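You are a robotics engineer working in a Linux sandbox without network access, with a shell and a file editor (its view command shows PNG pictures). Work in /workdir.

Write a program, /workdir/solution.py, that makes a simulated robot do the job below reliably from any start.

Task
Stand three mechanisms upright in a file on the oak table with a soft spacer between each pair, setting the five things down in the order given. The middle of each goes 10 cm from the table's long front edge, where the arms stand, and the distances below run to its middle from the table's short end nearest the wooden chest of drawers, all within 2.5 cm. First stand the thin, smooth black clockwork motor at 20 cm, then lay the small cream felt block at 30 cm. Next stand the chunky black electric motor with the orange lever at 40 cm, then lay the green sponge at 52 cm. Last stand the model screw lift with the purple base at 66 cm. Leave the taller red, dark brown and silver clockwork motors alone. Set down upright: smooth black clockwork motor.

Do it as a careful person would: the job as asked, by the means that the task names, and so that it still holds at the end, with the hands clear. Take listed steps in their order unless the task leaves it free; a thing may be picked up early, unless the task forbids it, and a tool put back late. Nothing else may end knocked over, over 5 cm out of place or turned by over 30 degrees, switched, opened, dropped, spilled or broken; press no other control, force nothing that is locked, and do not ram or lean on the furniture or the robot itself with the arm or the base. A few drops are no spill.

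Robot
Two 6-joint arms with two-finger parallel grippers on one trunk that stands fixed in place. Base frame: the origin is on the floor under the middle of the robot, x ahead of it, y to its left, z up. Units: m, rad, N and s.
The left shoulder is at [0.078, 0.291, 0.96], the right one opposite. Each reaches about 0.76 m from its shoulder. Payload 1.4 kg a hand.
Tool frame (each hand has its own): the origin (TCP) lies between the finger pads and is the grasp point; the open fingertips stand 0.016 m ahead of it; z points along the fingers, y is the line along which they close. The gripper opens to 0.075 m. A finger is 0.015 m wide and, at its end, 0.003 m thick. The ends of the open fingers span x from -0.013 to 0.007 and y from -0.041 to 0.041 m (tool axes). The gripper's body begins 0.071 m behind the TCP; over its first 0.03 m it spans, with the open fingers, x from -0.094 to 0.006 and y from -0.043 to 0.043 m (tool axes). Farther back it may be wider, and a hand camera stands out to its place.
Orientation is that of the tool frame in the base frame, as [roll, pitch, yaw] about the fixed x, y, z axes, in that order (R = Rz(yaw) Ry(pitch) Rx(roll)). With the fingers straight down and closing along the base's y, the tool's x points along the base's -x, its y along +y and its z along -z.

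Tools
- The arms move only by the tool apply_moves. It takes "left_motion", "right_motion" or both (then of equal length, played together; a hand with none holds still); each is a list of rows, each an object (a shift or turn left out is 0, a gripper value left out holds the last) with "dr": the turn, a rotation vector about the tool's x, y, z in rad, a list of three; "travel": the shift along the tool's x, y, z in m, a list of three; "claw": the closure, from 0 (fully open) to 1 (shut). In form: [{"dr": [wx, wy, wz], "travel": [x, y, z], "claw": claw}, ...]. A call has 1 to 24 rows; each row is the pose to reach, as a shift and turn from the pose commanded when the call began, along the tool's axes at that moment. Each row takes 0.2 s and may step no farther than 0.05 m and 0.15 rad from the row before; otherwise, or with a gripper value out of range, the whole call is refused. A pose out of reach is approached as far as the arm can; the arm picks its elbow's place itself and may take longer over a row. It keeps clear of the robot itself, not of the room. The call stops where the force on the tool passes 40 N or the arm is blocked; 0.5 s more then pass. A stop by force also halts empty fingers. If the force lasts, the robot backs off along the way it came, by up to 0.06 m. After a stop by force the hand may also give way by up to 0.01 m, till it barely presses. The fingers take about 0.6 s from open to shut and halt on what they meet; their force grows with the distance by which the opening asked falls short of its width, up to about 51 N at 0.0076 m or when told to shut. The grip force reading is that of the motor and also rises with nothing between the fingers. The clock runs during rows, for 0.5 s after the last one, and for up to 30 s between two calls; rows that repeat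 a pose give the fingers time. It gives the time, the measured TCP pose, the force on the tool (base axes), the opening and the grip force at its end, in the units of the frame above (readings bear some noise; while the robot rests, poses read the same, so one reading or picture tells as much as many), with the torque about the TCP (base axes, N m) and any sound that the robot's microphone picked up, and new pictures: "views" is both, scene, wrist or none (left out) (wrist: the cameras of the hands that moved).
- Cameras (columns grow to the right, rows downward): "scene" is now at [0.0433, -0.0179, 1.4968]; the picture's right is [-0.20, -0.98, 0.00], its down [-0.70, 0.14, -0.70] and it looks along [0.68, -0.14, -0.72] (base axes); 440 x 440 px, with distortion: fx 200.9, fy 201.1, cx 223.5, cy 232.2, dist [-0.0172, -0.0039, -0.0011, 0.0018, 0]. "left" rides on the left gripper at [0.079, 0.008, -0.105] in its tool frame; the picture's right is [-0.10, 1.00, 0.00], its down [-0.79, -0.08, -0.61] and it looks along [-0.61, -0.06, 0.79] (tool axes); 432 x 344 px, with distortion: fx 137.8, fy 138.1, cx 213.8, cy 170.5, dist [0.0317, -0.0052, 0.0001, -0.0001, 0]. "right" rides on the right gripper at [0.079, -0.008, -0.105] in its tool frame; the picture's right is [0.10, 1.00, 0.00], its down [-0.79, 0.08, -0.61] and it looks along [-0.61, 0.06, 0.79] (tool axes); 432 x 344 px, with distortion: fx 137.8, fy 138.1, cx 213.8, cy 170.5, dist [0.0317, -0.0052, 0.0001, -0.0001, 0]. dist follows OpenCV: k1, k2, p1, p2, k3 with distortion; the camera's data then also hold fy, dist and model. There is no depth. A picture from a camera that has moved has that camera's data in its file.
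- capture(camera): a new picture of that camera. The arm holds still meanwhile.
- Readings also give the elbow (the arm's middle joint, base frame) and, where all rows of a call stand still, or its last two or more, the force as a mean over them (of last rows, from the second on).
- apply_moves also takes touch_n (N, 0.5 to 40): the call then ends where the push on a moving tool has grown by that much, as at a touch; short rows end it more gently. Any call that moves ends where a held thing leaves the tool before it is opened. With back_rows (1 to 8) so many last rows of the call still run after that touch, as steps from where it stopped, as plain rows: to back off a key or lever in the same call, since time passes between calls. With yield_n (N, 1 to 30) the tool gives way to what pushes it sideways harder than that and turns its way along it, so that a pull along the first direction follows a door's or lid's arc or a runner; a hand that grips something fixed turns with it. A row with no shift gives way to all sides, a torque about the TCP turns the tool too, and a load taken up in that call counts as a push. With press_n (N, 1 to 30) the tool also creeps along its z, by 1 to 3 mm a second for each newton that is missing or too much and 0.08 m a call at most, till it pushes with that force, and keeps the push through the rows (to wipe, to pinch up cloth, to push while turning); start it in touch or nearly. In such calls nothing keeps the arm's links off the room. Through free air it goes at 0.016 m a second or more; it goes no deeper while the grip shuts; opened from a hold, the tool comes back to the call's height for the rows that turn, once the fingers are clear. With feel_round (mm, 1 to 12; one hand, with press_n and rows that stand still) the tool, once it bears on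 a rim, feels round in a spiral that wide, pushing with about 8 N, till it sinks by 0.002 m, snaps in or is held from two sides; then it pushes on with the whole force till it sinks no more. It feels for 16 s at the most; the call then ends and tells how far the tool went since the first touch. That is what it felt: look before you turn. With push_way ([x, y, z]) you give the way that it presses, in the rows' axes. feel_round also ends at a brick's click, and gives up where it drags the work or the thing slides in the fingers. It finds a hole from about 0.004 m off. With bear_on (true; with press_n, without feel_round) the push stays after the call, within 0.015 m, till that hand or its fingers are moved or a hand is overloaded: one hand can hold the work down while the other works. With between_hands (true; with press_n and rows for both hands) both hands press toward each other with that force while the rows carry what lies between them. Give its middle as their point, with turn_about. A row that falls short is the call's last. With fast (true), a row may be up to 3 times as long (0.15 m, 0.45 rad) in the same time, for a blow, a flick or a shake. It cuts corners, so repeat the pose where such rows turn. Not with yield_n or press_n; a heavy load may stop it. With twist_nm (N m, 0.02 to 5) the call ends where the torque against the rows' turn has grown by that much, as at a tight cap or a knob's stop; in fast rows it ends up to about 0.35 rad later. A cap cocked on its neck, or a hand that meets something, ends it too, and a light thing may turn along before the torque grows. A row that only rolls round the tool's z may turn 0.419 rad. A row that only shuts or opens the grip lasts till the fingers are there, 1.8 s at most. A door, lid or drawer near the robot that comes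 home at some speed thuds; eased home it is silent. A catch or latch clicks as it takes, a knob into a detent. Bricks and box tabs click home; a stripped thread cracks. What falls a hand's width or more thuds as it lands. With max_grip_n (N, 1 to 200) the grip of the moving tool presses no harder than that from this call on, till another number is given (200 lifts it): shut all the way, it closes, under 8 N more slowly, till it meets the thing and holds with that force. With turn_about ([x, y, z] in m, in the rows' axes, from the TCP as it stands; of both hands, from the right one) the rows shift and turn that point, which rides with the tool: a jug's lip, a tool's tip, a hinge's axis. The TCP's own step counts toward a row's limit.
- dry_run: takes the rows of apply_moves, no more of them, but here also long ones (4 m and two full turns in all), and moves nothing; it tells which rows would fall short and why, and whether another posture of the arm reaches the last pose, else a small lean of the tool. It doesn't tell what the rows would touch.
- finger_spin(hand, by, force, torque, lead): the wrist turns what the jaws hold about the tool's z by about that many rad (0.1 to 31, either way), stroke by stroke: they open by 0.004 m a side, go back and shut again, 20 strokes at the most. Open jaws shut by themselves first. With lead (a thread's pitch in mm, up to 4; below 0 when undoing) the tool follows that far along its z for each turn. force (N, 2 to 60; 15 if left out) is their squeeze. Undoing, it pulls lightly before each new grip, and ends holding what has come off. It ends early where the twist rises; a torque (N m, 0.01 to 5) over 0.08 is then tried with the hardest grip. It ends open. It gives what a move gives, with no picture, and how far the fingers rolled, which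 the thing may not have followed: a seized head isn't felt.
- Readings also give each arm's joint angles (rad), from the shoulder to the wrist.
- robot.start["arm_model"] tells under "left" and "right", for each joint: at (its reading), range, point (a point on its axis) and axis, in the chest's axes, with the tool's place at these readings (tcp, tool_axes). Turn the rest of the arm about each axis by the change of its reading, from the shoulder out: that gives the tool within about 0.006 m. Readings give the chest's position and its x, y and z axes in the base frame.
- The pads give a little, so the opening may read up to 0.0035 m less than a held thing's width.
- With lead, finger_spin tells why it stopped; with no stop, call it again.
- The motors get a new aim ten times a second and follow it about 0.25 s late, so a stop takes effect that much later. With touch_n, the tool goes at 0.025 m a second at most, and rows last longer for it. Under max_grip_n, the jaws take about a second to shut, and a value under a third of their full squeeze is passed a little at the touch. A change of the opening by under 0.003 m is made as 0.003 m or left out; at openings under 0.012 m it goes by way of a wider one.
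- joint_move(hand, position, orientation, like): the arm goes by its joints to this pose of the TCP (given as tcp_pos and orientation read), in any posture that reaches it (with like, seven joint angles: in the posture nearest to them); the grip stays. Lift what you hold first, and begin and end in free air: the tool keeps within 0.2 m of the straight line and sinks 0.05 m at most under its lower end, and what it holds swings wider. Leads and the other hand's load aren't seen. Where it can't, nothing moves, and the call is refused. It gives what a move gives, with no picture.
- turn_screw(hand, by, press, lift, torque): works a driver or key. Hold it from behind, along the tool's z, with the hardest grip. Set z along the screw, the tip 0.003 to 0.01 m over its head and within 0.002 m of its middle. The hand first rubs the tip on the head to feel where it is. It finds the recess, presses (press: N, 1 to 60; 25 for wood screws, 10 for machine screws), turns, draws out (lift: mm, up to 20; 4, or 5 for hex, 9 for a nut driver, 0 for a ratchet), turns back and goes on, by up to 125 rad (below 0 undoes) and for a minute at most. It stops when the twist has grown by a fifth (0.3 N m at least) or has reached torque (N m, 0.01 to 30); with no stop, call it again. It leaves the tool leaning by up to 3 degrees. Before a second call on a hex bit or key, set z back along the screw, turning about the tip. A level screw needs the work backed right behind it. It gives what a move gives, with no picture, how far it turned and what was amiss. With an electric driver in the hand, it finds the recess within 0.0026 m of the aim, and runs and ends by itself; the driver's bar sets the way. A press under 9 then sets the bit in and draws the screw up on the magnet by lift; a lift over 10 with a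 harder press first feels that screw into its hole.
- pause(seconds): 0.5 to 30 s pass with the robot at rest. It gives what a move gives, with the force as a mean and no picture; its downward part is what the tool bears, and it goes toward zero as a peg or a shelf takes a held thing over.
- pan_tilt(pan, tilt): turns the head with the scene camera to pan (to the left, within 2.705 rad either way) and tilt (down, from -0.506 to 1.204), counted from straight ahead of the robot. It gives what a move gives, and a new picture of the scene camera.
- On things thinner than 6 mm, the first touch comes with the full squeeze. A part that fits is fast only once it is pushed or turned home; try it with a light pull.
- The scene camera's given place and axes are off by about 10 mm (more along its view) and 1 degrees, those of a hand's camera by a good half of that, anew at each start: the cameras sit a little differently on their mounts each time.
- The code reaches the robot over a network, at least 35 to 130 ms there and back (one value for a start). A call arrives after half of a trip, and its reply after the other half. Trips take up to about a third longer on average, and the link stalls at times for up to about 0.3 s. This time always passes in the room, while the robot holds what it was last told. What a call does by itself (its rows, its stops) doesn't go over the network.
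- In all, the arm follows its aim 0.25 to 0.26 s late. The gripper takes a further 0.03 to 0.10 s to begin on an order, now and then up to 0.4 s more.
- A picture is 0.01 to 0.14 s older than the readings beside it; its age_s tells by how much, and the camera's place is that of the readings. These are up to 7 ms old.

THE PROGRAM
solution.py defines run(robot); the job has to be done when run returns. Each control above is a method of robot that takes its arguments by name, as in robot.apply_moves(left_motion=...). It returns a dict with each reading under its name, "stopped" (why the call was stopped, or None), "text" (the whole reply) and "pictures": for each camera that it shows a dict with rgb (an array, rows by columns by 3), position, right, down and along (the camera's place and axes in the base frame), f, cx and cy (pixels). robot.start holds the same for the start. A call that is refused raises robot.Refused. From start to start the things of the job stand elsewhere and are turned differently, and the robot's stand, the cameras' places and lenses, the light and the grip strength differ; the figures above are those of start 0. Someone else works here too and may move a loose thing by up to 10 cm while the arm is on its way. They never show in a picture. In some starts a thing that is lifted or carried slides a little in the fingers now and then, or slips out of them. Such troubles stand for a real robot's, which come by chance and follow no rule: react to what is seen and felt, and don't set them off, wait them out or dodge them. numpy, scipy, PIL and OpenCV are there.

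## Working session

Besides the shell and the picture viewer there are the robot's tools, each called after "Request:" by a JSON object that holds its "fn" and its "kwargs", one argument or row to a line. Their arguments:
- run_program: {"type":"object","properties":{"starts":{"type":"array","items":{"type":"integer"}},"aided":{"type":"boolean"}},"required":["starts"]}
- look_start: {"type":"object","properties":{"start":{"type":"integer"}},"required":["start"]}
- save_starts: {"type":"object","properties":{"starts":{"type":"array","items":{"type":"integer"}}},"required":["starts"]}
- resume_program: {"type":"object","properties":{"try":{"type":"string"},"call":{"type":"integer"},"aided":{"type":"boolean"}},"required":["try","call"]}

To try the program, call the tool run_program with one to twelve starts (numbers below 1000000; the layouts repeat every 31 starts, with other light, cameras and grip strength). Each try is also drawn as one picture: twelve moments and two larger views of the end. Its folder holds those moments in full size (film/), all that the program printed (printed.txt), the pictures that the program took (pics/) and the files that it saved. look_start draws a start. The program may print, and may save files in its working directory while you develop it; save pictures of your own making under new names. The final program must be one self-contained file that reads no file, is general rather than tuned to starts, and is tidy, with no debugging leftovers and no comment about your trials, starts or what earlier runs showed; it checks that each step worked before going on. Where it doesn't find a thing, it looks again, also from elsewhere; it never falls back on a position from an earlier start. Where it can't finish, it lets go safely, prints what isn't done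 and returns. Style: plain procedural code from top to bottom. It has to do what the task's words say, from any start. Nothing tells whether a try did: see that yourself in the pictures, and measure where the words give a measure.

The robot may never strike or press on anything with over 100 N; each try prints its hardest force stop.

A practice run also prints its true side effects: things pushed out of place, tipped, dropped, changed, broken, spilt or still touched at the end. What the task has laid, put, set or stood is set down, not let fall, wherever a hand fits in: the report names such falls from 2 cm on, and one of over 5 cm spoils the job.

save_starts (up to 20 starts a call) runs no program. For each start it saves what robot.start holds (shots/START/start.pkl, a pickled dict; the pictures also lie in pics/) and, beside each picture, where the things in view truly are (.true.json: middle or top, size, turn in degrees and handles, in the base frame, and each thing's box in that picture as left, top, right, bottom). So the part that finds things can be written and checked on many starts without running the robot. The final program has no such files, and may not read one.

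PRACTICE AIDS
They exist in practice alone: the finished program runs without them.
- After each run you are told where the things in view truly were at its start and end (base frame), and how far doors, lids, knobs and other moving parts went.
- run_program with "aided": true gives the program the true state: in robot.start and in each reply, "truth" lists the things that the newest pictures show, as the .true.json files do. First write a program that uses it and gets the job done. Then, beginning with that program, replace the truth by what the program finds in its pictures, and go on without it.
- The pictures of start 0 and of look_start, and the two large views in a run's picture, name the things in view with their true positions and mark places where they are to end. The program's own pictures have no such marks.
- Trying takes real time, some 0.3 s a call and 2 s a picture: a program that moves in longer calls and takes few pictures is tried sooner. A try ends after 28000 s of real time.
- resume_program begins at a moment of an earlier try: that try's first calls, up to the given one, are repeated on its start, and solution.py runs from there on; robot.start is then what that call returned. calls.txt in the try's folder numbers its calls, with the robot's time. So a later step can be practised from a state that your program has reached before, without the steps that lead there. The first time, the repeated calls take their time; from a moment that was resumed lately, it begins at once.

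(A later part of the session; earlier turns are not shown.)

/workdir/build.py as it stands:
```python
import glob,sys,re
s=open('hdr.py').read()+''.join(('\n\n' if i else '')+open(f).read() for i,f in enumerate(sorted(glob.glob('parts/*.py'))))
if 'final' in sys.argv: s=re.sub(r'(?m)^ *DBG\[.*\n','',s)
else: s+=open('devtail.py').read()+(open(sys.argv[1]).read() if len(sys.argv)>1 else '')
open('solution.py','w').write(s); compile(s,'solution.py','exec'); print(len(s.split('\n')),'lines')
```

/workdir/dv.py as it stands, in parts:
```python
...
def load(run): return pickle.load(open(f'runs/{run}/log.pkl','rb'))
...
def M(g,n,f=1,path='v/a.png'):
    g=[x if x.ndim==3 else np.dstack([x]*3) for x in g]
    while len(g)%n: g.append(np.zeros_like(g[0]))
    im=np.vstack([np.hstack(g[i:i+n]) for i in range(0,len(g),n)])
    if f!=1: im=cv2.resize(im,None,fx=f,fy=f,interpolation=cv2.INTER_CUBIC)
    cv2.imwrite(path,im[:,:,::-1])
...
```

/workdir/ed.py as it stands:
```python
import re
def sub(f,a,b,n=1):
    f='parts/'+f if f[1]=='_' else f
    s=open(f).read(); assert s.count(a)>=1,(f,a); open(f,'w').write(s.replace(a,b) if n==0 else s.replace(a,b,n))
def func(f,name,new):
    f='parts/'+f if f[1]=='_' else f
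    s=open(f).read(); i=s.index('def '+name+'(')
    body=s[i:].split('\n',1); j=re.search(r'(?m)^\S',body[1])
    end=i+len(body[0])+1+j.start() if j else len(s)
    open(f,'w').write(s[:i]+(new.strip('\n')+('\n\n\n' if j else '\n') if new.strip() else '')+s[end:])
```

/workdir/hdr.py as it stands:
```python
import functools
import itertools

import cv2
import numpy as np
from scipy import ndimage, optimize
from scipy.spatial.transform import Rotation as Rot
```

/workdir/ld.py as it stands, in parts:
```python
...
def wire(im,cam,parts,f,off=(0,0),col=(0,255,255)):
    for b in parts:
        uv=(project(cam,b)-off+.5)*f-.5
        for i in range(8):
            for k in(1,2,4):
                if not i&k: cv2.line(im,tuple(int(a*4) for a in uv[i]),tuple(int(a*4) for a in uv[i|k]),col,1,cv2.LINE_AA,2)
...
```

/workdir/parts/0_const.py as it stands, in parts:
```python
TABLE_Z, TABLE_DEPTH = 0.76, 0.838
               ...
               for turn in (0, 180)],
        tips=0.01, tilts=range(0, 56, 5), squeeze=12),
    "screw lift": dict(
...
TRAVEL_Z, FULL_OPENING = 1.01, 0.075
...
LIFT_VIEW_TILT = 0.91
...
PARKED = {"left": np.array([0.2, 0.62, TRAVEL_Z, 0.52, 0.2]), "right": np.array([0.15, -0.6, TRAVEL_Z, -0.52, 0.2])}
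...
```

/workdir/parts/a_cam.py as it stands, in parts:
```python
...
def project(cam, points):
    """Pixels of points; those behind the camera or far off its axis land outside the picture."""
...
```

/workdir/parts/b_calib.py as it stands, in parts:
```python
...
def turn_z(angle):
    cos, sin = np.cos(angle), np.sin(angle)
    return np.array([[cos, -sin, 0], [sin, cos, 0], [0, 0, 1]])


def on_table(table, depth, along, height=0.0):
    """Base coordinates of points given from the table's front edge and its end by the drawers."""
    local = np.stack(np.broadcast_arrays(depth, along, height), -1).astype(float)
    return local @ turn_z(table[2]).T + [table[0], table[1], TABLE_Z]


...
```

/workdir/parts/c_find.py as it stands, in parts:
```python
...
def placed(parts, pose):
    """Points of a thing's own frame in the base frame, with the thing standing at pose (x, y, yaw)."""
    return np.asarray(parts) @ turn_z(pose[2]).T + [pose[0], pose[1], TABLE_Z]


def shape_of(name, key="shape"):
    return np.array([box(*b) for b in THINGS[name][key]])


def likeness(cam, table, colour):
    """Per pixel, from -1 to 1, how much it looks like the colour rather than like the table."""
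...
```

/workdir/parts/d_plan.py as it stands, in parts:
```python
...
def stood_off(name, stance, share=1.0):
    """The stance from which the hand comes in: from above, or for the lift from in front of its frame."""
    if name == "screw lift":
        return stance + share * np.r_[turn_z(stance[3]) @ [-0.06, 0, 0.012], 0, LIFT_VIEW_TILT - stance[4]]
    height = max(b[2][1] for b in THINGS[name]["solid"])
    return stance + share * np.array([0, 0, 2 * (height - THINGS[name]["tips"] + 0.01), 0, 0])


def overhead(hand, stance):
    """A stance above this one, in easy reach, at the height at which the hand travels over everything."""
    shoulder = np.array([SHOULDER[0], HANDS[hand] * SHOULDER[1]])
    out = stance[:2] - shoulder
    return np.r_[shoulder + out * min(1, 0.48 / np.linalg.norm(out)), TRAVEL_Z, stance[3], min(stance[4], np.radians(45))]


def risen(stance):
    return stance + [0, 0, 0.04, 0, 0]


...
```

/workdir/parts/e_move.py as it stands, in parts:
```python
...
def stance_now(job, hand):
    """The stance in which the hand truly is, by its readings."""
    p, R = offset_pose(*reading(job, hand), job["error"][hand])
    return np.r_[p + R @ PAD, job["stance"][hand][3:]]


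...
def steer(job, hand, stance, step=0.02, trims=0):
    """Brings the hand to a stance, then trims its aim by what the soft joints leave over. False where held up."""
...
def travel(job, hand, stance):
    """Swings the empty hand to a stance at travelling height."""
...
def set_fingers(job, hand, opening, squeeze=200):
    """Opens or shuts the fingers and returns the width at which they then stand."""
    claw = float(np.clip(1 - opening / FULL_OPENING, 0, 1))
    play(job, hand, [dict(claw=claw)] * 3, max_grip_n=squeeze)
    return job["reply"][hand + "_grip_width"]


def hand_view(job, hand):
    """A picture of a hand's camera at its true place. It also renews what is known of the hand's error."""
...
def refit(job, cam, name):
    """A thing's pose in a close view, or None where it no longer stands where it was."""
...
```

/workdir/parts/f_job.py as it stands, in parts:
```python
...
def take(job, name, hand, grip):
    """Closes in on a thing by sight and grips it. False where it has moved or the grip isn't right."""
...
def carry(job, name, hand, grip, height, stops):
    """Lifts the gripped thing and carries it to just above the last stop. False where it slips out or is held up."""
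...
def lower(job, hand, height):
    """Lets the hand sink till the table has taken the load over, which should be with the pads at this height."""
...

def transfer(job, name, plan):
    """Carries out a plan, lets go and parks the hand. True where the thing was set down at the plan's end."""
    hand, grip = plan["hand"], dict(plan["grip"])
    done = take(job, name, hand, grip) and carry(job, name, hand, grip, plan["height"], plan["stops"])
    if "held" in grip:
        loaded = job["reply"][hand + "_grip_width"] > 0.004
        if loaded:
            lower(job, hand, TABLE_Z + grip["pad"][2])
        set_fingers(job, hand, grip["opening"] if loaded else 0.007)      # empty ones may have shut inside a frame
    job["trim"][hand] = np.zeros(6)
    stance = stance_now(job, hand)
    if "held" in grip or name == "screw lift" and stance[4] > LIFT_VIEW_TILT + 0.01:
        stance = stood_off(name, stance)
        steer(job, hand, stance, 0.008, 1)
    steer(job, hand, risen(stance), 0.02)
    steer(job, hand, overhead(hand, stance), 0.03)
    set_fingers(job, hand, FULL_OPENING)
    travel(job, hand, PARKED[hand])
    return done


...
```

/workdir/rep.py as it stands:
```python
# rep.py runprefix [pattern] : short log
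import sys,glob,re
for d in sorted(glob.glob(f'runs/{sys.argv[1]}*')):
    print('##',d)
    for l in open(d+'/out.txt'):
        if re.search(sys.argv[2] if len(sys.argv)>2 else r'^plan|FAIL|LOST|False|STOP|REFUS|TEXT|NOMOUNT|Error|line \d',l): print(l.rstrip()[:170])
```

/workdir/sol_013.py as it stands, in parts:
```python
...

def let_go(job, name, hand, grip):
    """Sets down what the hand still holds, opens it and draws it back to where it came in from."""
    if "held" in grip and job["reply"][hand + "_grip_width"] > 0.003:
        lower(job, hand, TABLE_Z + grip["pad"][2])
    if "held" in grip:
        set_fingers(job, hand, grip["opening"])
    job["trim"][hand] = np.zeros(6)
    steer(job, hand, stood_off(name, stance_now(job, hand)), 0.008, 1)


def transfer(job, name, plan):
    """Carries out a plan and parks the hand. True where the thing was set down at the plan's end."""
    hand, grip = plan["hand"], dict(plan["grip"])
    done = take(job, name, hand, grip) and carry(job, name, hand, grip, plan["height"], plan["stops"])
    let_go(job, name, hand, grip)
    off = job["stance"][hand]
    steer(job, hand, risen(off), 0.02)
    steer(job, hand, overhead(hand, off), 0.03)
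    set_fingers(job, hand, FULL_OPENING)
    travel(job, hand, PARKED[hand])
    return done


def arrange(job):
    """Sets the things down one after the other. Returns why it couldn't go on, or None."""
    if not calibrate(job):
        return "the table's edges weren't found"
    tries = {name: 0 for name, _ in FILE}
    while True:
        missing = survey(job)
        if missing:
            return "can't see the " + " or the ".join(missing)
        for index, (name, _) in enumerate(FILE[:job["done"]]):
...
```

```bash
cd /workdir; python rep.py 016 'FAIL|LOST|False|STOP|REFUS|TEXT|NOMOUNT|ROOM|Error|line \d' | grep -v '^##.*XX'; python rep.py 016_start16 '^survey|^plan'; python rep.py 016_start29 '^survey|^plan'
```

```text
## runs/016_start16
  TEXT 162 heard: thud
 take c170 sponge False held None pad[0 0 26]
  refit screw lift d[36 -16][0.4] match 0.25 shown 1.00 LOST
 take c211 screw lift False held None pad[38 -30 70]
## runs/016_start22
## runs/016_start23
## runs/016_start24
## runs/016_start25
## runs/016_start26
## runs/016_start27
## runs/016_start28
## runs/016_start29
## runs/016_start30
## runs/016_start16
survey c14 t19 screw[353 698]-1/0.64 scale[392 116]0/0.87 spong[300 332]-1/0.91 clock[181 211]-1/0.59 elect[216 532]0/0.68 felt [214 317]88/0.83
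plan clockwork motor 0s cost 2 right pad[-12 0 60] turn/tilt[0.0 25.0] open49 h12 stops [('[100 200]', 0)]
survey c47 t67 screw[352 698]-1/0.64 scale[394 115]-0/0.88 spong[301 332]-0/0.90 clock[94 199]0/0.60 elect[216 532]0/0.67 felt [214 316]87/0.90
plan felt block 0s cost 4 right pad[0 0 21] turn/tilt[-90.0 30.0] open75 h12 stops [('[100 300]', 90)]
survey c85 t121 screw[352 698]-1/0.64 scale[392 115]0/0.87 spong[306 331]0/0.91 clock[94 199]-0/0.61 elect[216 532]0/0.67 felt [102 298]90/0.75
plan electric motor 0s cost 3 left pad[-19 0 58] turn/tilt[0.0 25.0] open65 h12 stops [('[99 400]', 0)]
survey c122 t174 screw[352 698]-1/0.64 scale[394 115]-0/0.88 spong[306 332]0/0.92 clock[94 199]-0/0.61 elect[103 411]1/0.56 felt [102 298]90/0.75
plan sponge 2s cost 11 right pad[0 0 26] turn/tilt[0.0 40.0] open75 h42 stops [('[210 520]', 29), ('[99 520]', 0)]
survey c163 t241 screw[352 698]-1/0.64 scale[394 115]0/0.88 spong[198 299]8/0.91 clock[94 199]0/0.60 elect[102 411]-1/0.56 felt [103 298]90/0.84
plan sponge 4s cost 20 left pad[0 0 26] turn/tilt[-12.0 40.0] open75 h42 stops [('[310 520]', 0), ('[99 520]', 0)]
survey c175 t265 screw[352 698]-1/0.64 scale[394 115]-0/0.88 spong[198 299]8/0.92 clock[93 199]0/0.61 elect[102 411]0/0.56 felt [102 298]91/0.85
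plan sponge 4s cost 20 right pad[0 0 26] turn/tilt[0.0 45.0] open75 h42 stops [('[260 520]', 29), ('[99 520]', 0)]
survey c207 t325 screw[352 698]-1/0.64 scale[394 115]0/0.88 spong[104 513]-1/0.93 clock[94 199]-0/0.61 elect[102 411]1/0.58 felt [102 299]92/0.75
plan screw lift 0s cost 7 left pad[38 -30 70] turn/tilt[0.0 68.0] open33 h12 stops [('[99 660]', 0)]
survey c216 t340 screw[405 674]-3/0.60 scale[394 115]-0/0.88 spong[104 513]-1/0.94 clock[94 200]0/0.61 elect[102 412]-0/0.58 felt [102 299]92/0.74
plan screw lift 0s cost 7 left pad[38 -30 70] turn/tilt[0.0 68.0] open33 h12 stops [('[99 660]', 0)]
survey c248 t393 screw[101 662]2/0.70 scale[392 115]0/0.88 spong[104 512]-1/0.94 clock[94 199]0/0.62 elect[102 412]-0/0.59 felt [102 299]92/0.72
## runs/016_start29
survey c14 t19 screw[271 794]1/0.56 scale[390 114]-0/0.84 spong[315 327]1/0.87 clock[210 230]1/0.63 elect[224 619]-0/0.79 felt [178 445]1/0.48
plan clockwork motor 0s cost 2 right pad[-12 0 60] turn/tilt[0.0 25.0] open49 h12 stops [('[100 200]', 0)]
survey c46 t65 screw[271 794]0/0.55 scale[392 114]1/0.87 spong[314 326]1/0.88 clock[116 209]-0/0.62 elect[225 620]-0/0.79 felt [178 445]-0/0.49
plan clockwork motor 0s cost 1 right pad[-12 0 60] turn/tilt[0.0 25.0] open49 h12 stops [('[100 200]', 0)]
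survey c79 t111 screw[271 794]1/0.57 scale[392 114]1/0.87 spong[314 326]1/0.88 clock[98 200]0/0.65 elect[224 619]-1/0.78 felt [178 446]1/0.52
plan felt block 1s cost 4 right pad[0 0 21] turn/tilt[0.0 35.0] open68 h12 stops [('[100 300]', 0)]
survey c113 t160 screw[271 794]0/0.56 scale[392 114]1/0.87 spong[314 326]1/0.88 clock[97 200]0/0.65 elect[224 619]-0/0.78 felt [102 300]-3/0.38
plan electric motor 0s cost 4 left pad[-19 0 58] turn/tilt[0.0 30.0] open65 h12 stops [('[100 400]', 0)]
survey c150 t215 screw[271 794]1/0.55 scale[388 114]0/0.86 spong[313 326]0/0.87 clock[98 200]1/0.65 elect[101 409]-9/0.39 felt [101 299]0/0.41
plan sponge 1s cost 8 right pad[0 0 26] turn/tilt[0.0 35.0] open75 h28 stops [('[210 520]', 0), ('[99 520]', 0)]
survey c186 t273 screw[271 794]1/0.57 scale[388 114]-0/0.86 spong[105 514]-1/0.95 clock[97 200]1/0.67 elect[101 410]-9/0.42 felt [101 300]-1/0.38
plan screw lift 0s cost 7 left pad[38 30 70] turn/tilt[0.0 68.0] open33 h12 stops [('[99 660]', 0)]
survey c220 t326 screw[101 662]-2/0.68 scale[391 114]1/0.87 spong[105 514]-1/0.97 clock[96 200]1/0.67 elect[100 408]-2/0.46 felt [101 300]-3/0.38
```

```bash
cd /workdir && sed -n '/^survey c122/,/^survey c175/p' runs/016_start16/out.txt | cut -c1-150; sed -n 156,164p runs/016_start16/calls.txt; ls runs/016_start16/pics | tr '\n' ' '
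```

```text
survey c122 t174 screw[352 698]-1/0.64 scale[394 115]-0/0.88 spong[306 332]0/0.92 clock[94 199]-0/0.61 elect[103 411]1/0.56 felt [102 298]90/0.75 
plan sponge 2s cost 11 right pad[0 0 26] turn/tilt[0.0 40.0] open75 h42 stops [('[210 520]', 29), ('[99 520]', 0)]
   s125 [636 -69 890] miss[0 3 8] trim[0 0 0][0.0 0.0 0.0] rot[0.6 -0.9 -0.3] F[-8 -3 -1] w74.9 
   s127 [636 -69 850] miss[0 0 0] trim[-0 -2 -7][-0.3 0.4 0.2] rot[0.2 -0.2 -0.0] F[2 1 1] w74.9 
  view8 c128 right err[2 -6 -11][-1.1 2.9 0.7] n109 
  refit sponge d[-6 -3][0.1] match 0.96 shown 1.00 
   s131 [633 -69 821] miss[-3 -2 -8] trim[1 -0 3][-0.1 -0.4 -0.1] rot[-0.5 1.0 0.2] F[-2 -1 -1] w74.9 
  view9 c132 right err[2 -3 -12][-1.1 2.8 0.7] n95 
  refit sponge d[-4 1][-0.3] match 0.84 shown 1.00 
   s135 [633 -68 821] miss[1 -0 -1] trim[3 2 11][0.5 -1.1 -0.5] rot[-0.3 -0.0 -0.3] F[ 0  0 -2] w74.9 
   s138 [633 -68 786] miss[-1 -1 -5] trim[-2 -1 -9][-0.3 1.0 -0.1] rot[-0.2 0.6 -0.3] F[-6 -3  1] w74.9 
 take c139 sponge True held 0.0399 pad[-1 0 21]
   s144 [632 -68 823] miss[2 1 3] trim[3 3 13][0.7 -1.3 0.2] rot[0.3 -0.4 0.1] F[ 7  3 -1] w38.4 
   s145 [540 119 823] miss[6 0 19] trim[3 3 13][0.7 -1.3 0.2] rot[1.0 -1.6 -0.5] F[-4 -5  1] w36.9 
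   s146 [429 119 823] miss[3 2 4] trim[3 3 13][0.7 -1.3 0.2] rot[0.1 -0.5 0.7] F[ 3  4 -2] w36.9 
   s149 [429 119 789] miss[1 -0 2] trim[-0 2 -3][-0.2 -0.1 -0.5] rot[0.1 -0.1 0.1] F[-3 -5  0] w36.9 
 carry c149 True w 0.0369
   s150 [429 119 791] miss[3 1 -0] trim[0 0 -9][0.0 0.0 0.0] rot[0.7 -0.4 0.0] F[1 1 1] w36.9 
   s151 [429 119 791] miss[3 2 -3] trim[0 0 -13][0.0 0.0 0.0] rot[0.8 -0.6 0.0] F[-1 -2  2] w36.9 
   s152 [429 119 788] miss[3 2 -1] trim[0 0 -13][0.0 0.0 0.0] rot[1.0 -0.6 -0.0] F[0 0 3] w36.9 
   s153 [429 119 787] miss[3 3 -2] trim[0 0 -17][0.0 0.0 0.0] rot[1.1 -0.9 -0.1] F[-1 -2  2] w36.9 
   s154 [429 119 785] miss[4 3 -1] trim[0 0 -17][0.0 0.0 0.0] rot[1.1 -0.9 -0.1] F[-1 -1  3] w36.9 
   s155 [433 122 785] miss[0 -1 3] trim[0 0 -4][0.0 0.0 0.0] rot[0.6 -0.6 -0.2] F[-5 -8  1] w36.9 
   s158 [433 121 852] miss[-1 -1 -0] trim[1 2 10][0.9 -0.5 0.0] rot[-0.3 0.1 -0.1] F[ 1  1 -1] w74.9 
   s159 [433 121 892] miss[-0 -1 -3] trim[1 2 10][0.9 -0.5 0.0] rot[-0.4 0.2 -0.1] F[ 0 -1 -1] w74.9 
   s160 [391 73 1010] miss[3 4 -1] trim[1 2 10][0.9 -0.5 0.0] rot[-0.4 0.6 0.2] F[ 0  0 -2] w74.9 
  TEXT 162 heard: thud
survey c163 t241 screw[352 698]-1/0.64 scale[394 115]0/0.88 spong[198 299]8/0.91 clock[94 199]0/0.60 elect[102 411]-1/0.56 felt [103 298]90/0.84 
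plan sponge 4s cost 20 left pad[0 0 26] turn/tilt[-12.0 40.0] open75 h42 stops [('[310 520]', 0), ('[99 520]', 0)]
   s166 [529 -102 890] miss[-1 -0 0] trim[0 0 0][0.0 0.0 0.0] rot[-0.1 -0.1 0.3] F[-9  8 -2] w74.9 
   s169 [529 -102 850] miss[-0 -1 -2] trim[2 -0 9][-0.6 -0.4 -0.2] rot[0.1 -0.0 -0.2] F[ 5 -6 -1] w74.9 
  view10 c170 left err[-4 9 -12][4.5 3.9 -1.5] n94 
  refit sponge d[-12 -10][0.2] match 0.92 shown 1.00 
 take c170 sponge False held None pad[0 0 26]
   s171 [526 -103 882] miss[-1 -3 4] trim[0 0 0][0.0 0.0 0.0] rot[-0.3 -0.4 -0.3] F[-8 10 -1] w74.9 
   s172 [438 -26 1010] miss[4 -2 -5] trim[0 0 0][0.0 0.0 0.0] rot[0.0 0.5 -0.3] F[ 4 -4  2] w74.9 
survey c175 t265 screw[352 698]-1/0.64 scale[394 115]-0/0.88 spong[198 299]8/0.92 clock[93 199]0/0.61 elect[102 411]0/0.56 felt [102 298]91/0.85 
156 230.7 s apply_moves
157 233.2 s apply_moves
158 234.4 s apply_moves
159 235.9 s apply_moves
160 237.7 s apply_moves
161 238.9 s apply_moves
162 241.2 s joint_move
163 242.3 s pan_tilt
164 250.3 s joint_move
000_left.json 000_left.png 000_right.json 000_right.png 000_scene.json 000_scene.png 006_scene.json 006_scene.png 007_scene.json 007_scene.png 008_scene.json 008_scene.png 010_left.json 010_left.png 014_right.json 014_right.png 016_scene.json 016_scene.png 023_right.json 023_right.png 026_right.json 026_right.png 057_scene.json 057_scene.png 064_right.json 064_right.png 069_right.json 069_right.png 103_scene.json 103_scene.png 111_left.json 111_left.png 116_left.json 116_left.png 146_scene.json 146_scene.png 153_right.json 153_right.png 157_right.json 157_right.png 192_scene.json 192_scene.png 200_left.json 200_left.png 205_scene.json 205_scene.png 211_right.json 211_right.png 215_right.json 215_right.png 240_scene.json 240_scene.png 244_left.json 244_left.png 249_scene.json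 249_scene.png 253_left.json 253_left.png 256_left.json 256_left.png 283_scene.json 283_scene.png 
```

View /workdir/runs/016_start16/film.png

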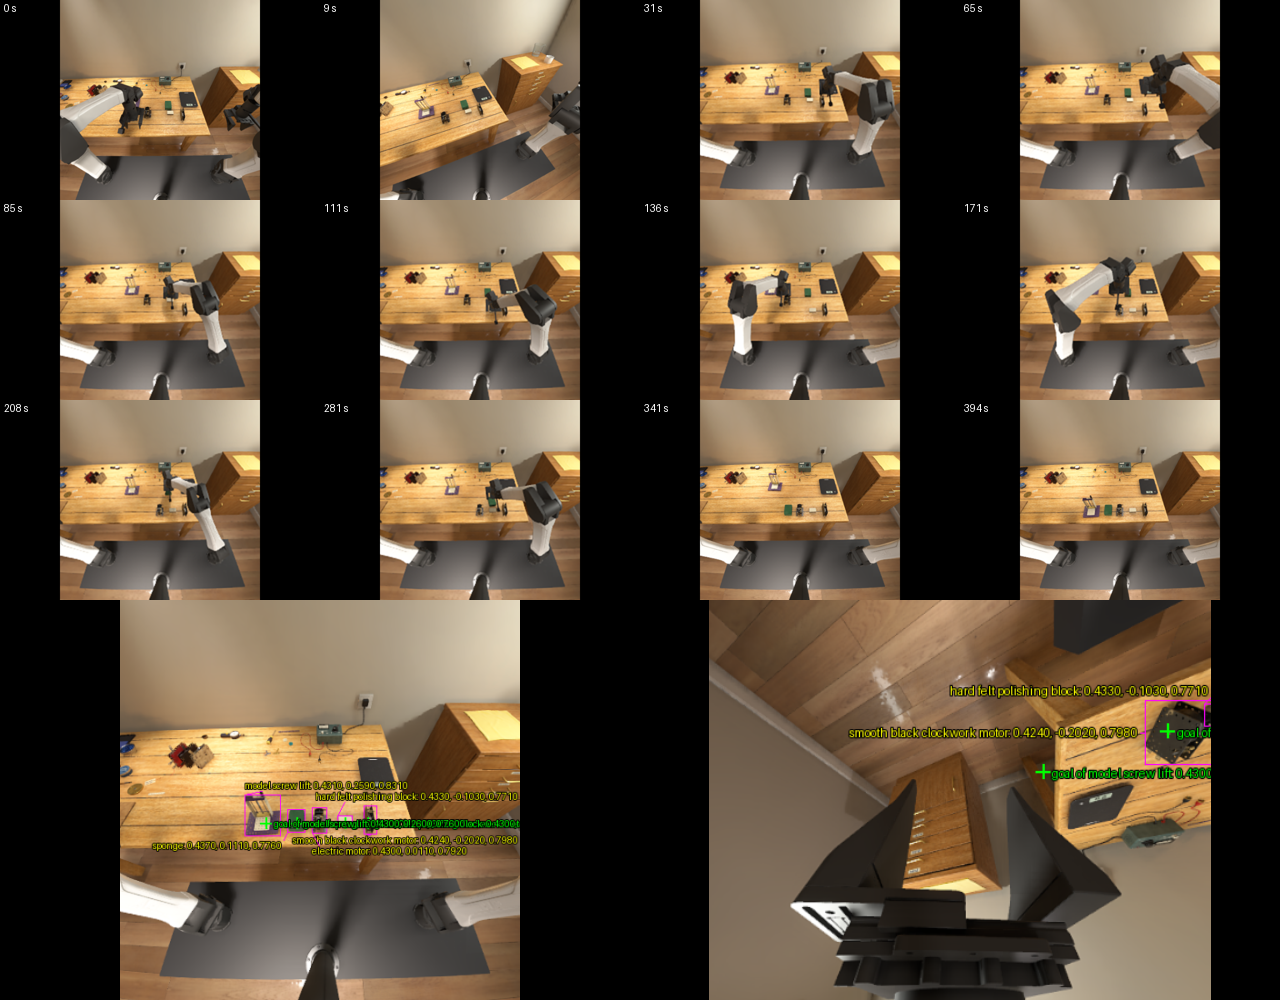

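```bash
cd /workdir && cat > solution.py <<'E'
def run(robot):
    r = robot.capture(camera="right"); r = robot.capture(camera="scene")
    print(robot.start["right_tcp_pos"], robot.start["right_grip_width"], robot.start["right_gripper_force"])
E
```

```text
(no output)
```

Request:
{"fn": "resume_program", "kwargs": {
  "try": "016_start16",
  "call": 158
}}

```text
start 16: the program ran to its end; ended at 235 s after 2 calls; force stops 0; side effects: sponge is still touched; picture: runs/017_start16/film.png
truly, at the start (base frame, m): smooth black clockwork motor middle [0.508, -0.19, 0.798], turned 0.0 degrees; table front top [0.46, 0.6, 0.76], turned -90.0 degrees; hard felt polishing block middle [0.544, -0.085, 0.771], turned 89.0 degrees; electric motor middle [0.544, 0.13, 0.792], turned 0.0 degrees; sponge middle [0.634, -0.07, 0.776]; model screw lift middle [0.681, 0.295, 0.831], turned -90.0 degrees; electric motor shaft middle [0.516, 0.117, 0.792], turned to 0.0 degrees (shut 0.0, open 360.0); smooth black clockwork motor drive shaft middle [0.527, -0.191, 0.83], turned to 0.0 degrees (shut 0.0, open 360.0); lift screw crank middle [0.718, 0.281, 0.878], turned to -0.0 degrees (shut 0.0, open 2160.0)
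truly, at the end (base frame, m): smooth black clockwork motor middle [0.424, -0.202, 0.798], turned 0.0 degrees; table front top [0.46, 0.6, 0.76], turned -90.0 degrees; hard felt polishing block middle [0.433, -0.103, 0.771], turned 91.0 degrees; electric motor middle [0.43, 0.011, 0.792], turned -1.0 degrees; sponge middle [0.442, 0.119, 0.818]; model screw lift middle [0.681, 0.295, 0.831], turned -90.0 degrees; knurled brush cap middle [0.401, 0.0, 0.814], turned -1.0 degrees; electric motor shaft middle [0.401, -0.002, 0.792], turned to 0.0 degrees (shut 0.0, open 360.0); smooth black clockwork motor drive shaft middle [0.443, -0.202, 0.83], turned to 0.0 degrees (shut 0.0, open 360.0); lift platform middle [0.694, 0.295, 0.781], slid to -0.0 (shut 0.0, open 0.049); lift screw crank middle [0.718, 0.281, 0.878], turned to -0.0 degrees (shut 0.0, open 2160.0)
truly, parts that move: electric motor shaft turns from 0 (shut) to 360 (open) degrees: 0 at the start, 0 to 0 on the way, 0 at the end; smooth black clockwork motor drive shaft turns from 0 (shut) to 360 (open) degrees: 0 at the start, 0 to 0 on the way, 0 at the end; lift screw crank turns from 0 (shut) to 2160 (open) degrees: -0 at the start, -0 to -0 on the way, -0 at the end; lift platform slides from 0 (shut) to 49 (open) mm: -0 at the start, -0 to -0 on the way, -0 at the end; speed knob turns from 0 (shut) to 270 (open) degrees: 0 at the start, 0 to 0 on the way, 0 at the end
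[0.425, 0.1237, 0.8643] 0.0749 0.0
```

```bash
cd /workdir && cp sol_016.py solution.py; ls runs/017_start16/pics | tail -8; python - <<'E'
import cv2,glob,numpy as np
f=sorted(glob.glob('/workdir/runs/017_start16/pics/*_right.png'))[-1]; g=sorted(glob.glob('/workdir/runs/017_start16/pics/*_scene.png'))[-1]
a=cv2.resize(cv2.imread(f)[::-1,::-1],None,fx=1.5,fy=1.5); b=cv2.resize(cv2.imread(g)[110:282,130:302],(516,516),interpolation=cv2.INTER_CUBIC)
cv2.imwrite('/workdir/v/a.png',np.hstack([a,b]))
E
```

```text
191_right.json
191_right.png
192_scene.json
192_scene.png
```

View /workdir/v/a.png

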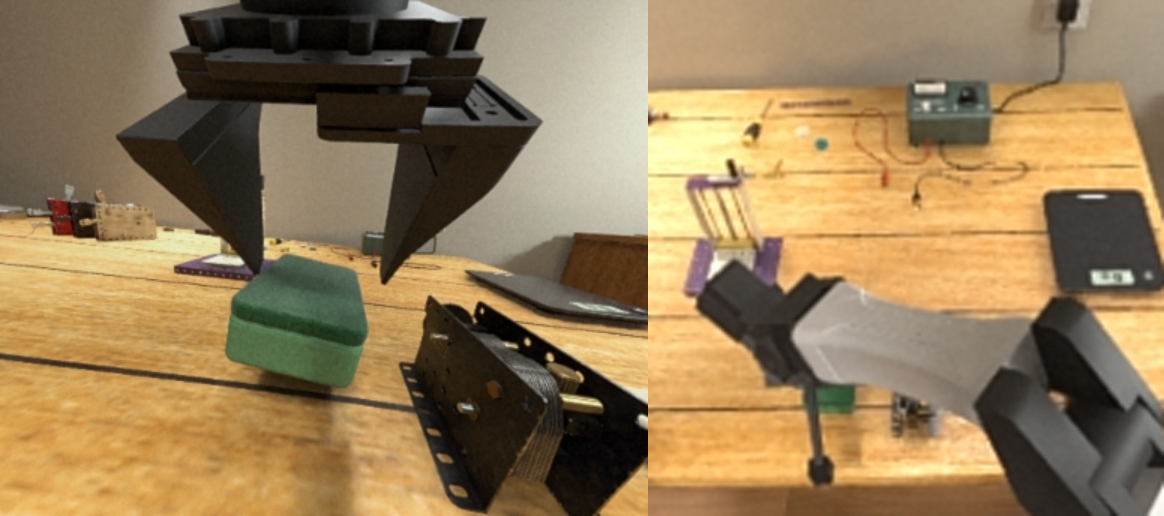

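```bash
cd /workdir && cat > solution.py <<'E'
def run(robot):
    robot.capture(camera="right")
    for c in (0.35, 0.2, 0.0):
        r = robot.apply_moves(right_motion=[dict(claw=c)]*2, views="wrist", max_grip_n=200)
        print(r["right_tcp_pos"], r["right_grip_width"], r["right_gripper_force"])
    r = robot.apply_moves(right_motion=[dict(travel=[0.01*k*.64, 0, -0.01*k*.77]) for k in (1,2,3)], views="wrist")
E
cat > pp.py <<'E'
import cv2,glob,numpy as np,sys
d=sorted(glob.glob('/workdir/runs/*'))[-1] if len(sys.argv)<2 else 'runs/'+sys.argv[1]
fs=[f for f in sorted(glob.glob(d+'/pics/*_right.png')+glob.glob(d+'/pics/*_left.png'))][-int(sys.argv[2]) if len(sys.argv)>2 else -6:]
ims=[cv2.resize(cv2.imread(f)[::-1,::-1][70:290,100:330],None,fx=1.6,fy=1.6) for f in fs]
while len(ims)%3: ims.append(ims[0]*0)
cv2.imwrite('/workdir/v/a.png',np.vstack([np.hstack(ims[i:i+3]) for i in range(0,len(ims),3)])); print(d,len(fs))
E
```

```text
(no output)
```

Request:
{"fn": "resume_program", "kwargs": {
  "try": "016_start16",
  "call": 155
}}

```text
start 16: the program ran to its end; ended at 234 s after 5 calls; force stops 0; side effects: none; picture: runs/018_start16/film.png
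truly, at the start (base frame, m): smooth black clockwork motor middle [0.508, -0.19, 0.798], turned 0.0 degrees; table front top [0.46, 0.6, 0.76], turned -90.0 degrees; hard felt polishing block middle [0.544, -0.085, 0.771], turned 89.0 degrees; electric motor middle [0.544, 0.13, 0.792], turned 0.0 degrees; sponge middle [0.634, -0.07, 0.776]; model screw lift middle [0.681, 0.295, 0.831], turned -90.0 degrees; electric motor shaft middle [0.516, 0.117, 0.792], turned to 0.0 degrees (shut 0.0, open 360.0); smooth black clockwork motor drive shaft middle [0.527, -0.191, 0.83], turned to 0.0 degrees (shut 0.0, open 360.0); lift screw crank middle [0.718, 0.281, 0.878], turned to -0.0 degrees (shut 0.0, open 2160.0)
truly, at the end (base frame, m): smooth black clockwork motor middle [0.424, -0.202, 0.798], turned 0.0 degrees; table front top [0.46, 0.6, 0.76], turned -90.0 degrees; hard felt polishing block middle [0.433, -0.103, 0.771], turned 91.0 degrees; electric motor middle [0.43, 0.011, 0.792], turned -1.0 degrees; sponge middle [0.439, 0.112, 0.776]; model screw lift middle [0.681, 0.295, 0.831], turned -90.0 degrees; electric motor shaft middle [0.401, -0.002, 0.792], turned to 0.0 degrees (shut 0.0, open 360.0); knurled brush cap middle [0.401, 0.0, 0.814], turned -1.0 degrees; smooth black clockwork motor drive shaft middle [0.443, -0.202, 0.83], turned to 0.0 degrees (shut 0.0, open 360.0); lift platform middle [0.694, 0.295, 0.781], slid to -0.0 (shut 0.0, open 0.049); lift screw crank middle [0.718, 0.281, 0.878], turned to -0.0 degrees (shut 0.0, open 2160.0)
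truly, parts that move: electric motor shaft turns from 0 (shut) to 360 (open) degrees: 0 at the start, 0 to 0 on the way, 0 at the end; smooth black clockwork motor drive shaft turns from 0 (shut) to 360 (open) degrees: 0 at the start, 0 to 0 on the way, 0 at the end; lift screw crank turns from 0 (shut) to 2160 (open) degrees: -0 at the start, -0 to -0 on the way, -0 at the end; lift platform slides from 0 (shut) to 49 (open) mm: -0 at the start, -0 to -0 on the way, -0 at the end; speed knob turns from 0 (shut) to 270 (open) degrees: 0 at the start, 0 to 0 on the way, 0 at the end
[0.4253, 0.1243, 0.8004] 0.0498 4.9
[0.4253, 0.1243, 0.8004] 0.06 1.8
[0.4253, 0.1243, 0.8004] 0.0749 0.2
```

```bash
cd /workdir && python pp.py
```

```text
/workdir/runs/018_start16 5
```

View /workdir/v/a.png

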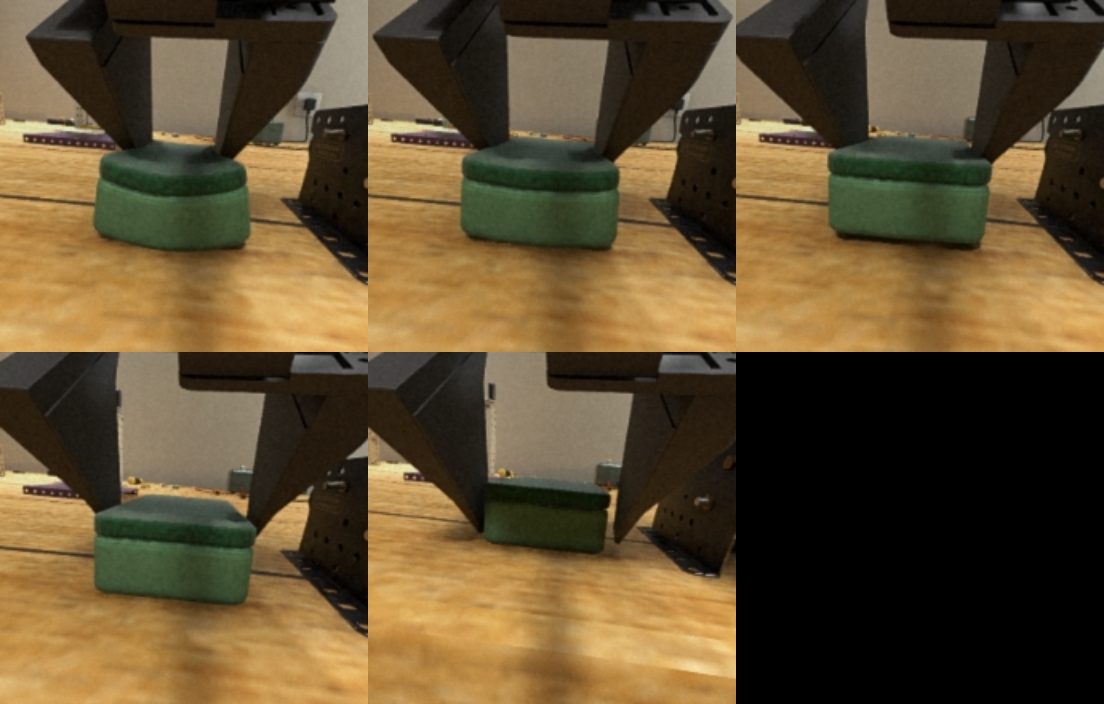

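```bash
cd /workdir && cat > solution.py <<'E'
import numpy as np
from scipy.spatial.transform import Rotation as Rot
def run(robot):
    R = Rot.from_euler("xyz", robot.start["right_orientation"]).as_matrix()
    def go(d, n=6):
        r = robot.apply_moves(right_motion=[dict(travel=(np.array(d)@R*k/n).tolist()) for k in list(range(1,n+1))+[n]], views="wrist")
        print(r["right_tcp_pos"], r["right_contact_force"])
    go([0,0,-0.08],10); go([0,0.012,0]); go([0,-0.024,0]); go([0,0.012,0]); go([0,0,0.05]); go([0,0,0.03])
E
```

```text
(no output)
```

Request:
{"fn": "resume_program", "kwargs": {
  "try": "016_start16",
  "call": 158
}}

```text
start 16: the program ran to its end; ended at 247 s after 6 calls; force stops 0; side effects: none; picture: runs/019_start16/film.png
truly, at the start (base frame, m): smooth black clockwork motor middle [0.508, -0.19, 0.798], turned 0.0 degrees; table front top [0.46, 0.6, 0.76], turned -90.0 degrees; hard felt polishing block middle [0.544, -0.085, 0.771], turned 89.0 degrees; electric motor middle [0.544, 0.13, 0.792], turned 0.0 degrees; sponge middle [0.634, -0.07, 0.776]; model screw lift middle [0.681, 0.295, 0.831], turned -90.0 degrees; electric motor shaft middle [0.516, 0.117, 0.792], turned to 0.0 degrees (shut 0.0, open 360.0); smooth black clockwork motor drive shaft middle [0.527, -0.191, 0.83], turned to 0.0 degrees (shut 0.0, open 360.0); lift screw crank middle [0.718, 0.281, 0.878], turned to -0.0 degrees (shut 0.0, open 2160.0)
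truly, at the end (base frame, m): table front top [0.46, 0.6, 0.76], turned -90.0 degrees; hard felt polishing block middle [0.433, -0.103, 0.771], turned 91.0 degrees; electric motor middle [0.43, 0.011, 0.792], turned -1.0 degrees; sponge middle [0.445, 0.11, 0.776]; model screw lift middle [0.681, 0.295, 0.831], turned -90.0 degrees; knurled brush cap middle [0.401, 0.0, 0.814], turned -1.0 degrees; electric motor shaft middle [0.401, -0.002, 0.792], turned to 0.0 degrees (shut 0.0, open 360.0); lift platform middle [0.694, 0.295, 0.781], slid to -0.0 (shut 0.0, open 0.049); lift screw crank middle [0.718, 0.281, 0.878], turned to -0.0 degrees (shut 0.0, open 2160.0); black lead plug middle [0.825, 0.01, 0.767], turned -90.0 degrees
truly, parts that move: electric motor shaft turns from 0 (shut) to 360 (open) degrees: 0 at the start, 0 to 0 on the way, 0 at the end; smooth black clockwork motor drive shaft turns from 0 (shut) to 360 (open) degrees: 0 at the start, 0 to 0 on the way, 0 at the end; lift screw crank turns from 0 (shut) to 2160 (open) degrees: -0 at the start, -0 to -0 on the way, -0 at the end; lift platform slides from 0 (shut) to 49 (open) mm: -0 at the start, -0 to -0 on the way, -0 at the end
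[0.4292, 0.1307, 0.8056] [-0.8, -1.8, 1.8]
[0.4293, 0.1393, 0.8003] [-2.9, -6.5, 0.8]
[0.4252, 0.1167, 0.7887] [2.3, 5.1, -1.6]
[0.4294, 0.1278, 0.7999] [-2.3, -5.7, 0.8]
[0.4265, 0.1231, 0.8325] [1.1, 0.0, -3.1]
[0.426, 0.1225, 0.8608] [0.4, -0.3, -2.4]
```

```bash
cd /workdir && python pp.py
```

```text
/workdir/runs/019_start16 6
```

View /workdir/v/a.png

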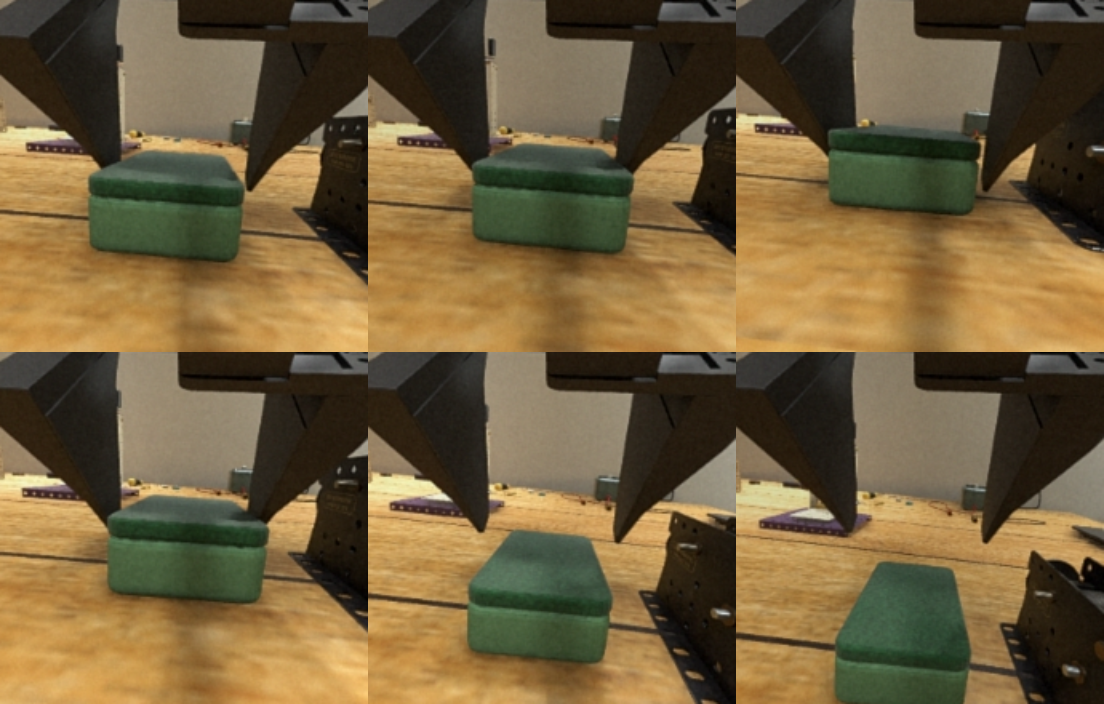

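```bash
cd /workdir && python - <<'E'
from ed import *
func('f_job.py','transfer','''def let_go(job, name, hand, grip):
    """Sets down what is held and opens the fingers. Returns the stance in which that was done."""
    loaded = job["reply"][hand + "_grip_width"] > 0.004
    if loaded:
        lower(job, hand, TABLE_Z + grip["pad"][2])
    set_fingers(job, hand, grip["opening"] if loaded else 0.007)      # empty fingers may have shut inside a frame
    job["trim"][hand] = np.zeros(6)
    stance = stance_now(job, hand)
    for _ in range(2 if loaded and name == "sponge" else 0):          # foam can cling to a finger: it is wiped off
        steer(job, hand, stood_off(name, stance, 0.55), 0.008, 1)
        if refit(job, hand_view(job, hand), name) is not None:
            break
        for side in (0, 0.01, -0.01, 0):
            steer(job, hand, stance + np.r_[side * turn_z(stance[3])[:, 1], 0, 0], 0.006, 1)
    return stance


def transfer(job, name, plan):
    """Carries out a plan and parks the hand. True where the thing was set down at the plan's end."""
    hand, grip = plan["hand"], dict(plan["grip"])
    done = take(job, name, hand, grip) and carry(job, name, hand, grip, plan["height"], plan["stops"])
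    stance = let_go(job, name, hand, grip) if "held" in grip else stance_now(job, hand)
    job["trim"][hand] = np.zeros(6)
    if "held" in grip or name == "screw lift" and stance[4] > LIFT_VIEW_TILT + 0.01:
        stance = stood_off(name, stance)
        steer(job, hand, stance, 0.008, 1)
    steer(job, hand, risen(stance), 0.02)
    steer(job, hand, overhead(hand, stance), 0.03)
    set_fingers(job, hand, FULL_OPENING)
    travel(job, hand, PARKED[hand])
    return done
''')
sub('0_const.py','squeeze=12','squeeze=4')
E
python build.py
cat > ss.py <<'E'
# ss.py run i j ... : survey views with fit, black and cream likeness
from ld import *
import sys
ims=[]
for a in sys.argv[1:]:
    if 'start' in a: L=pickle.load(open(f'runs/{a}/scenes.pkl','rb')); continue
    v=L[int(a)]; cam=dict(v['cam']); cam['rgb']=cam['rgb'].astype('f4'); cam['grey']=cam['rgb'].mean(2); cam['free']=cam['free'].astype('f4')
    f=3; off=(project(cam,on_table(v['table'],.2,.45))-[85,40]).astype(int)
    cr=lambda x: cv2.resize(x[off[1]:off[1]+80,off[0]:off[0]+170].astype('u1'),None,fx=f,fy=f,interpolation=cv2.INTER_CUBIC)
    row=[cr(cam['rgb'])]+[cr(np.dstack([(likeness(cam,v['table'],c)+1)*127]*3)) for c in ('black','cream')]
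    for k,p in v['poses'].items():
        if 'motor' in k: wire(row[1],cam,placed(shape_of(k)[:2],p),f,off,(255,0,0))
        if 'felt' in k: wire(row[2],cam,placed(shape_of(k),p),f,off,(255,0,0))
    ims.append(np.hstack(row))
M(ims,1)
E
python ss.py 016_start29 0 4 6
```

```text
1151 lines
```

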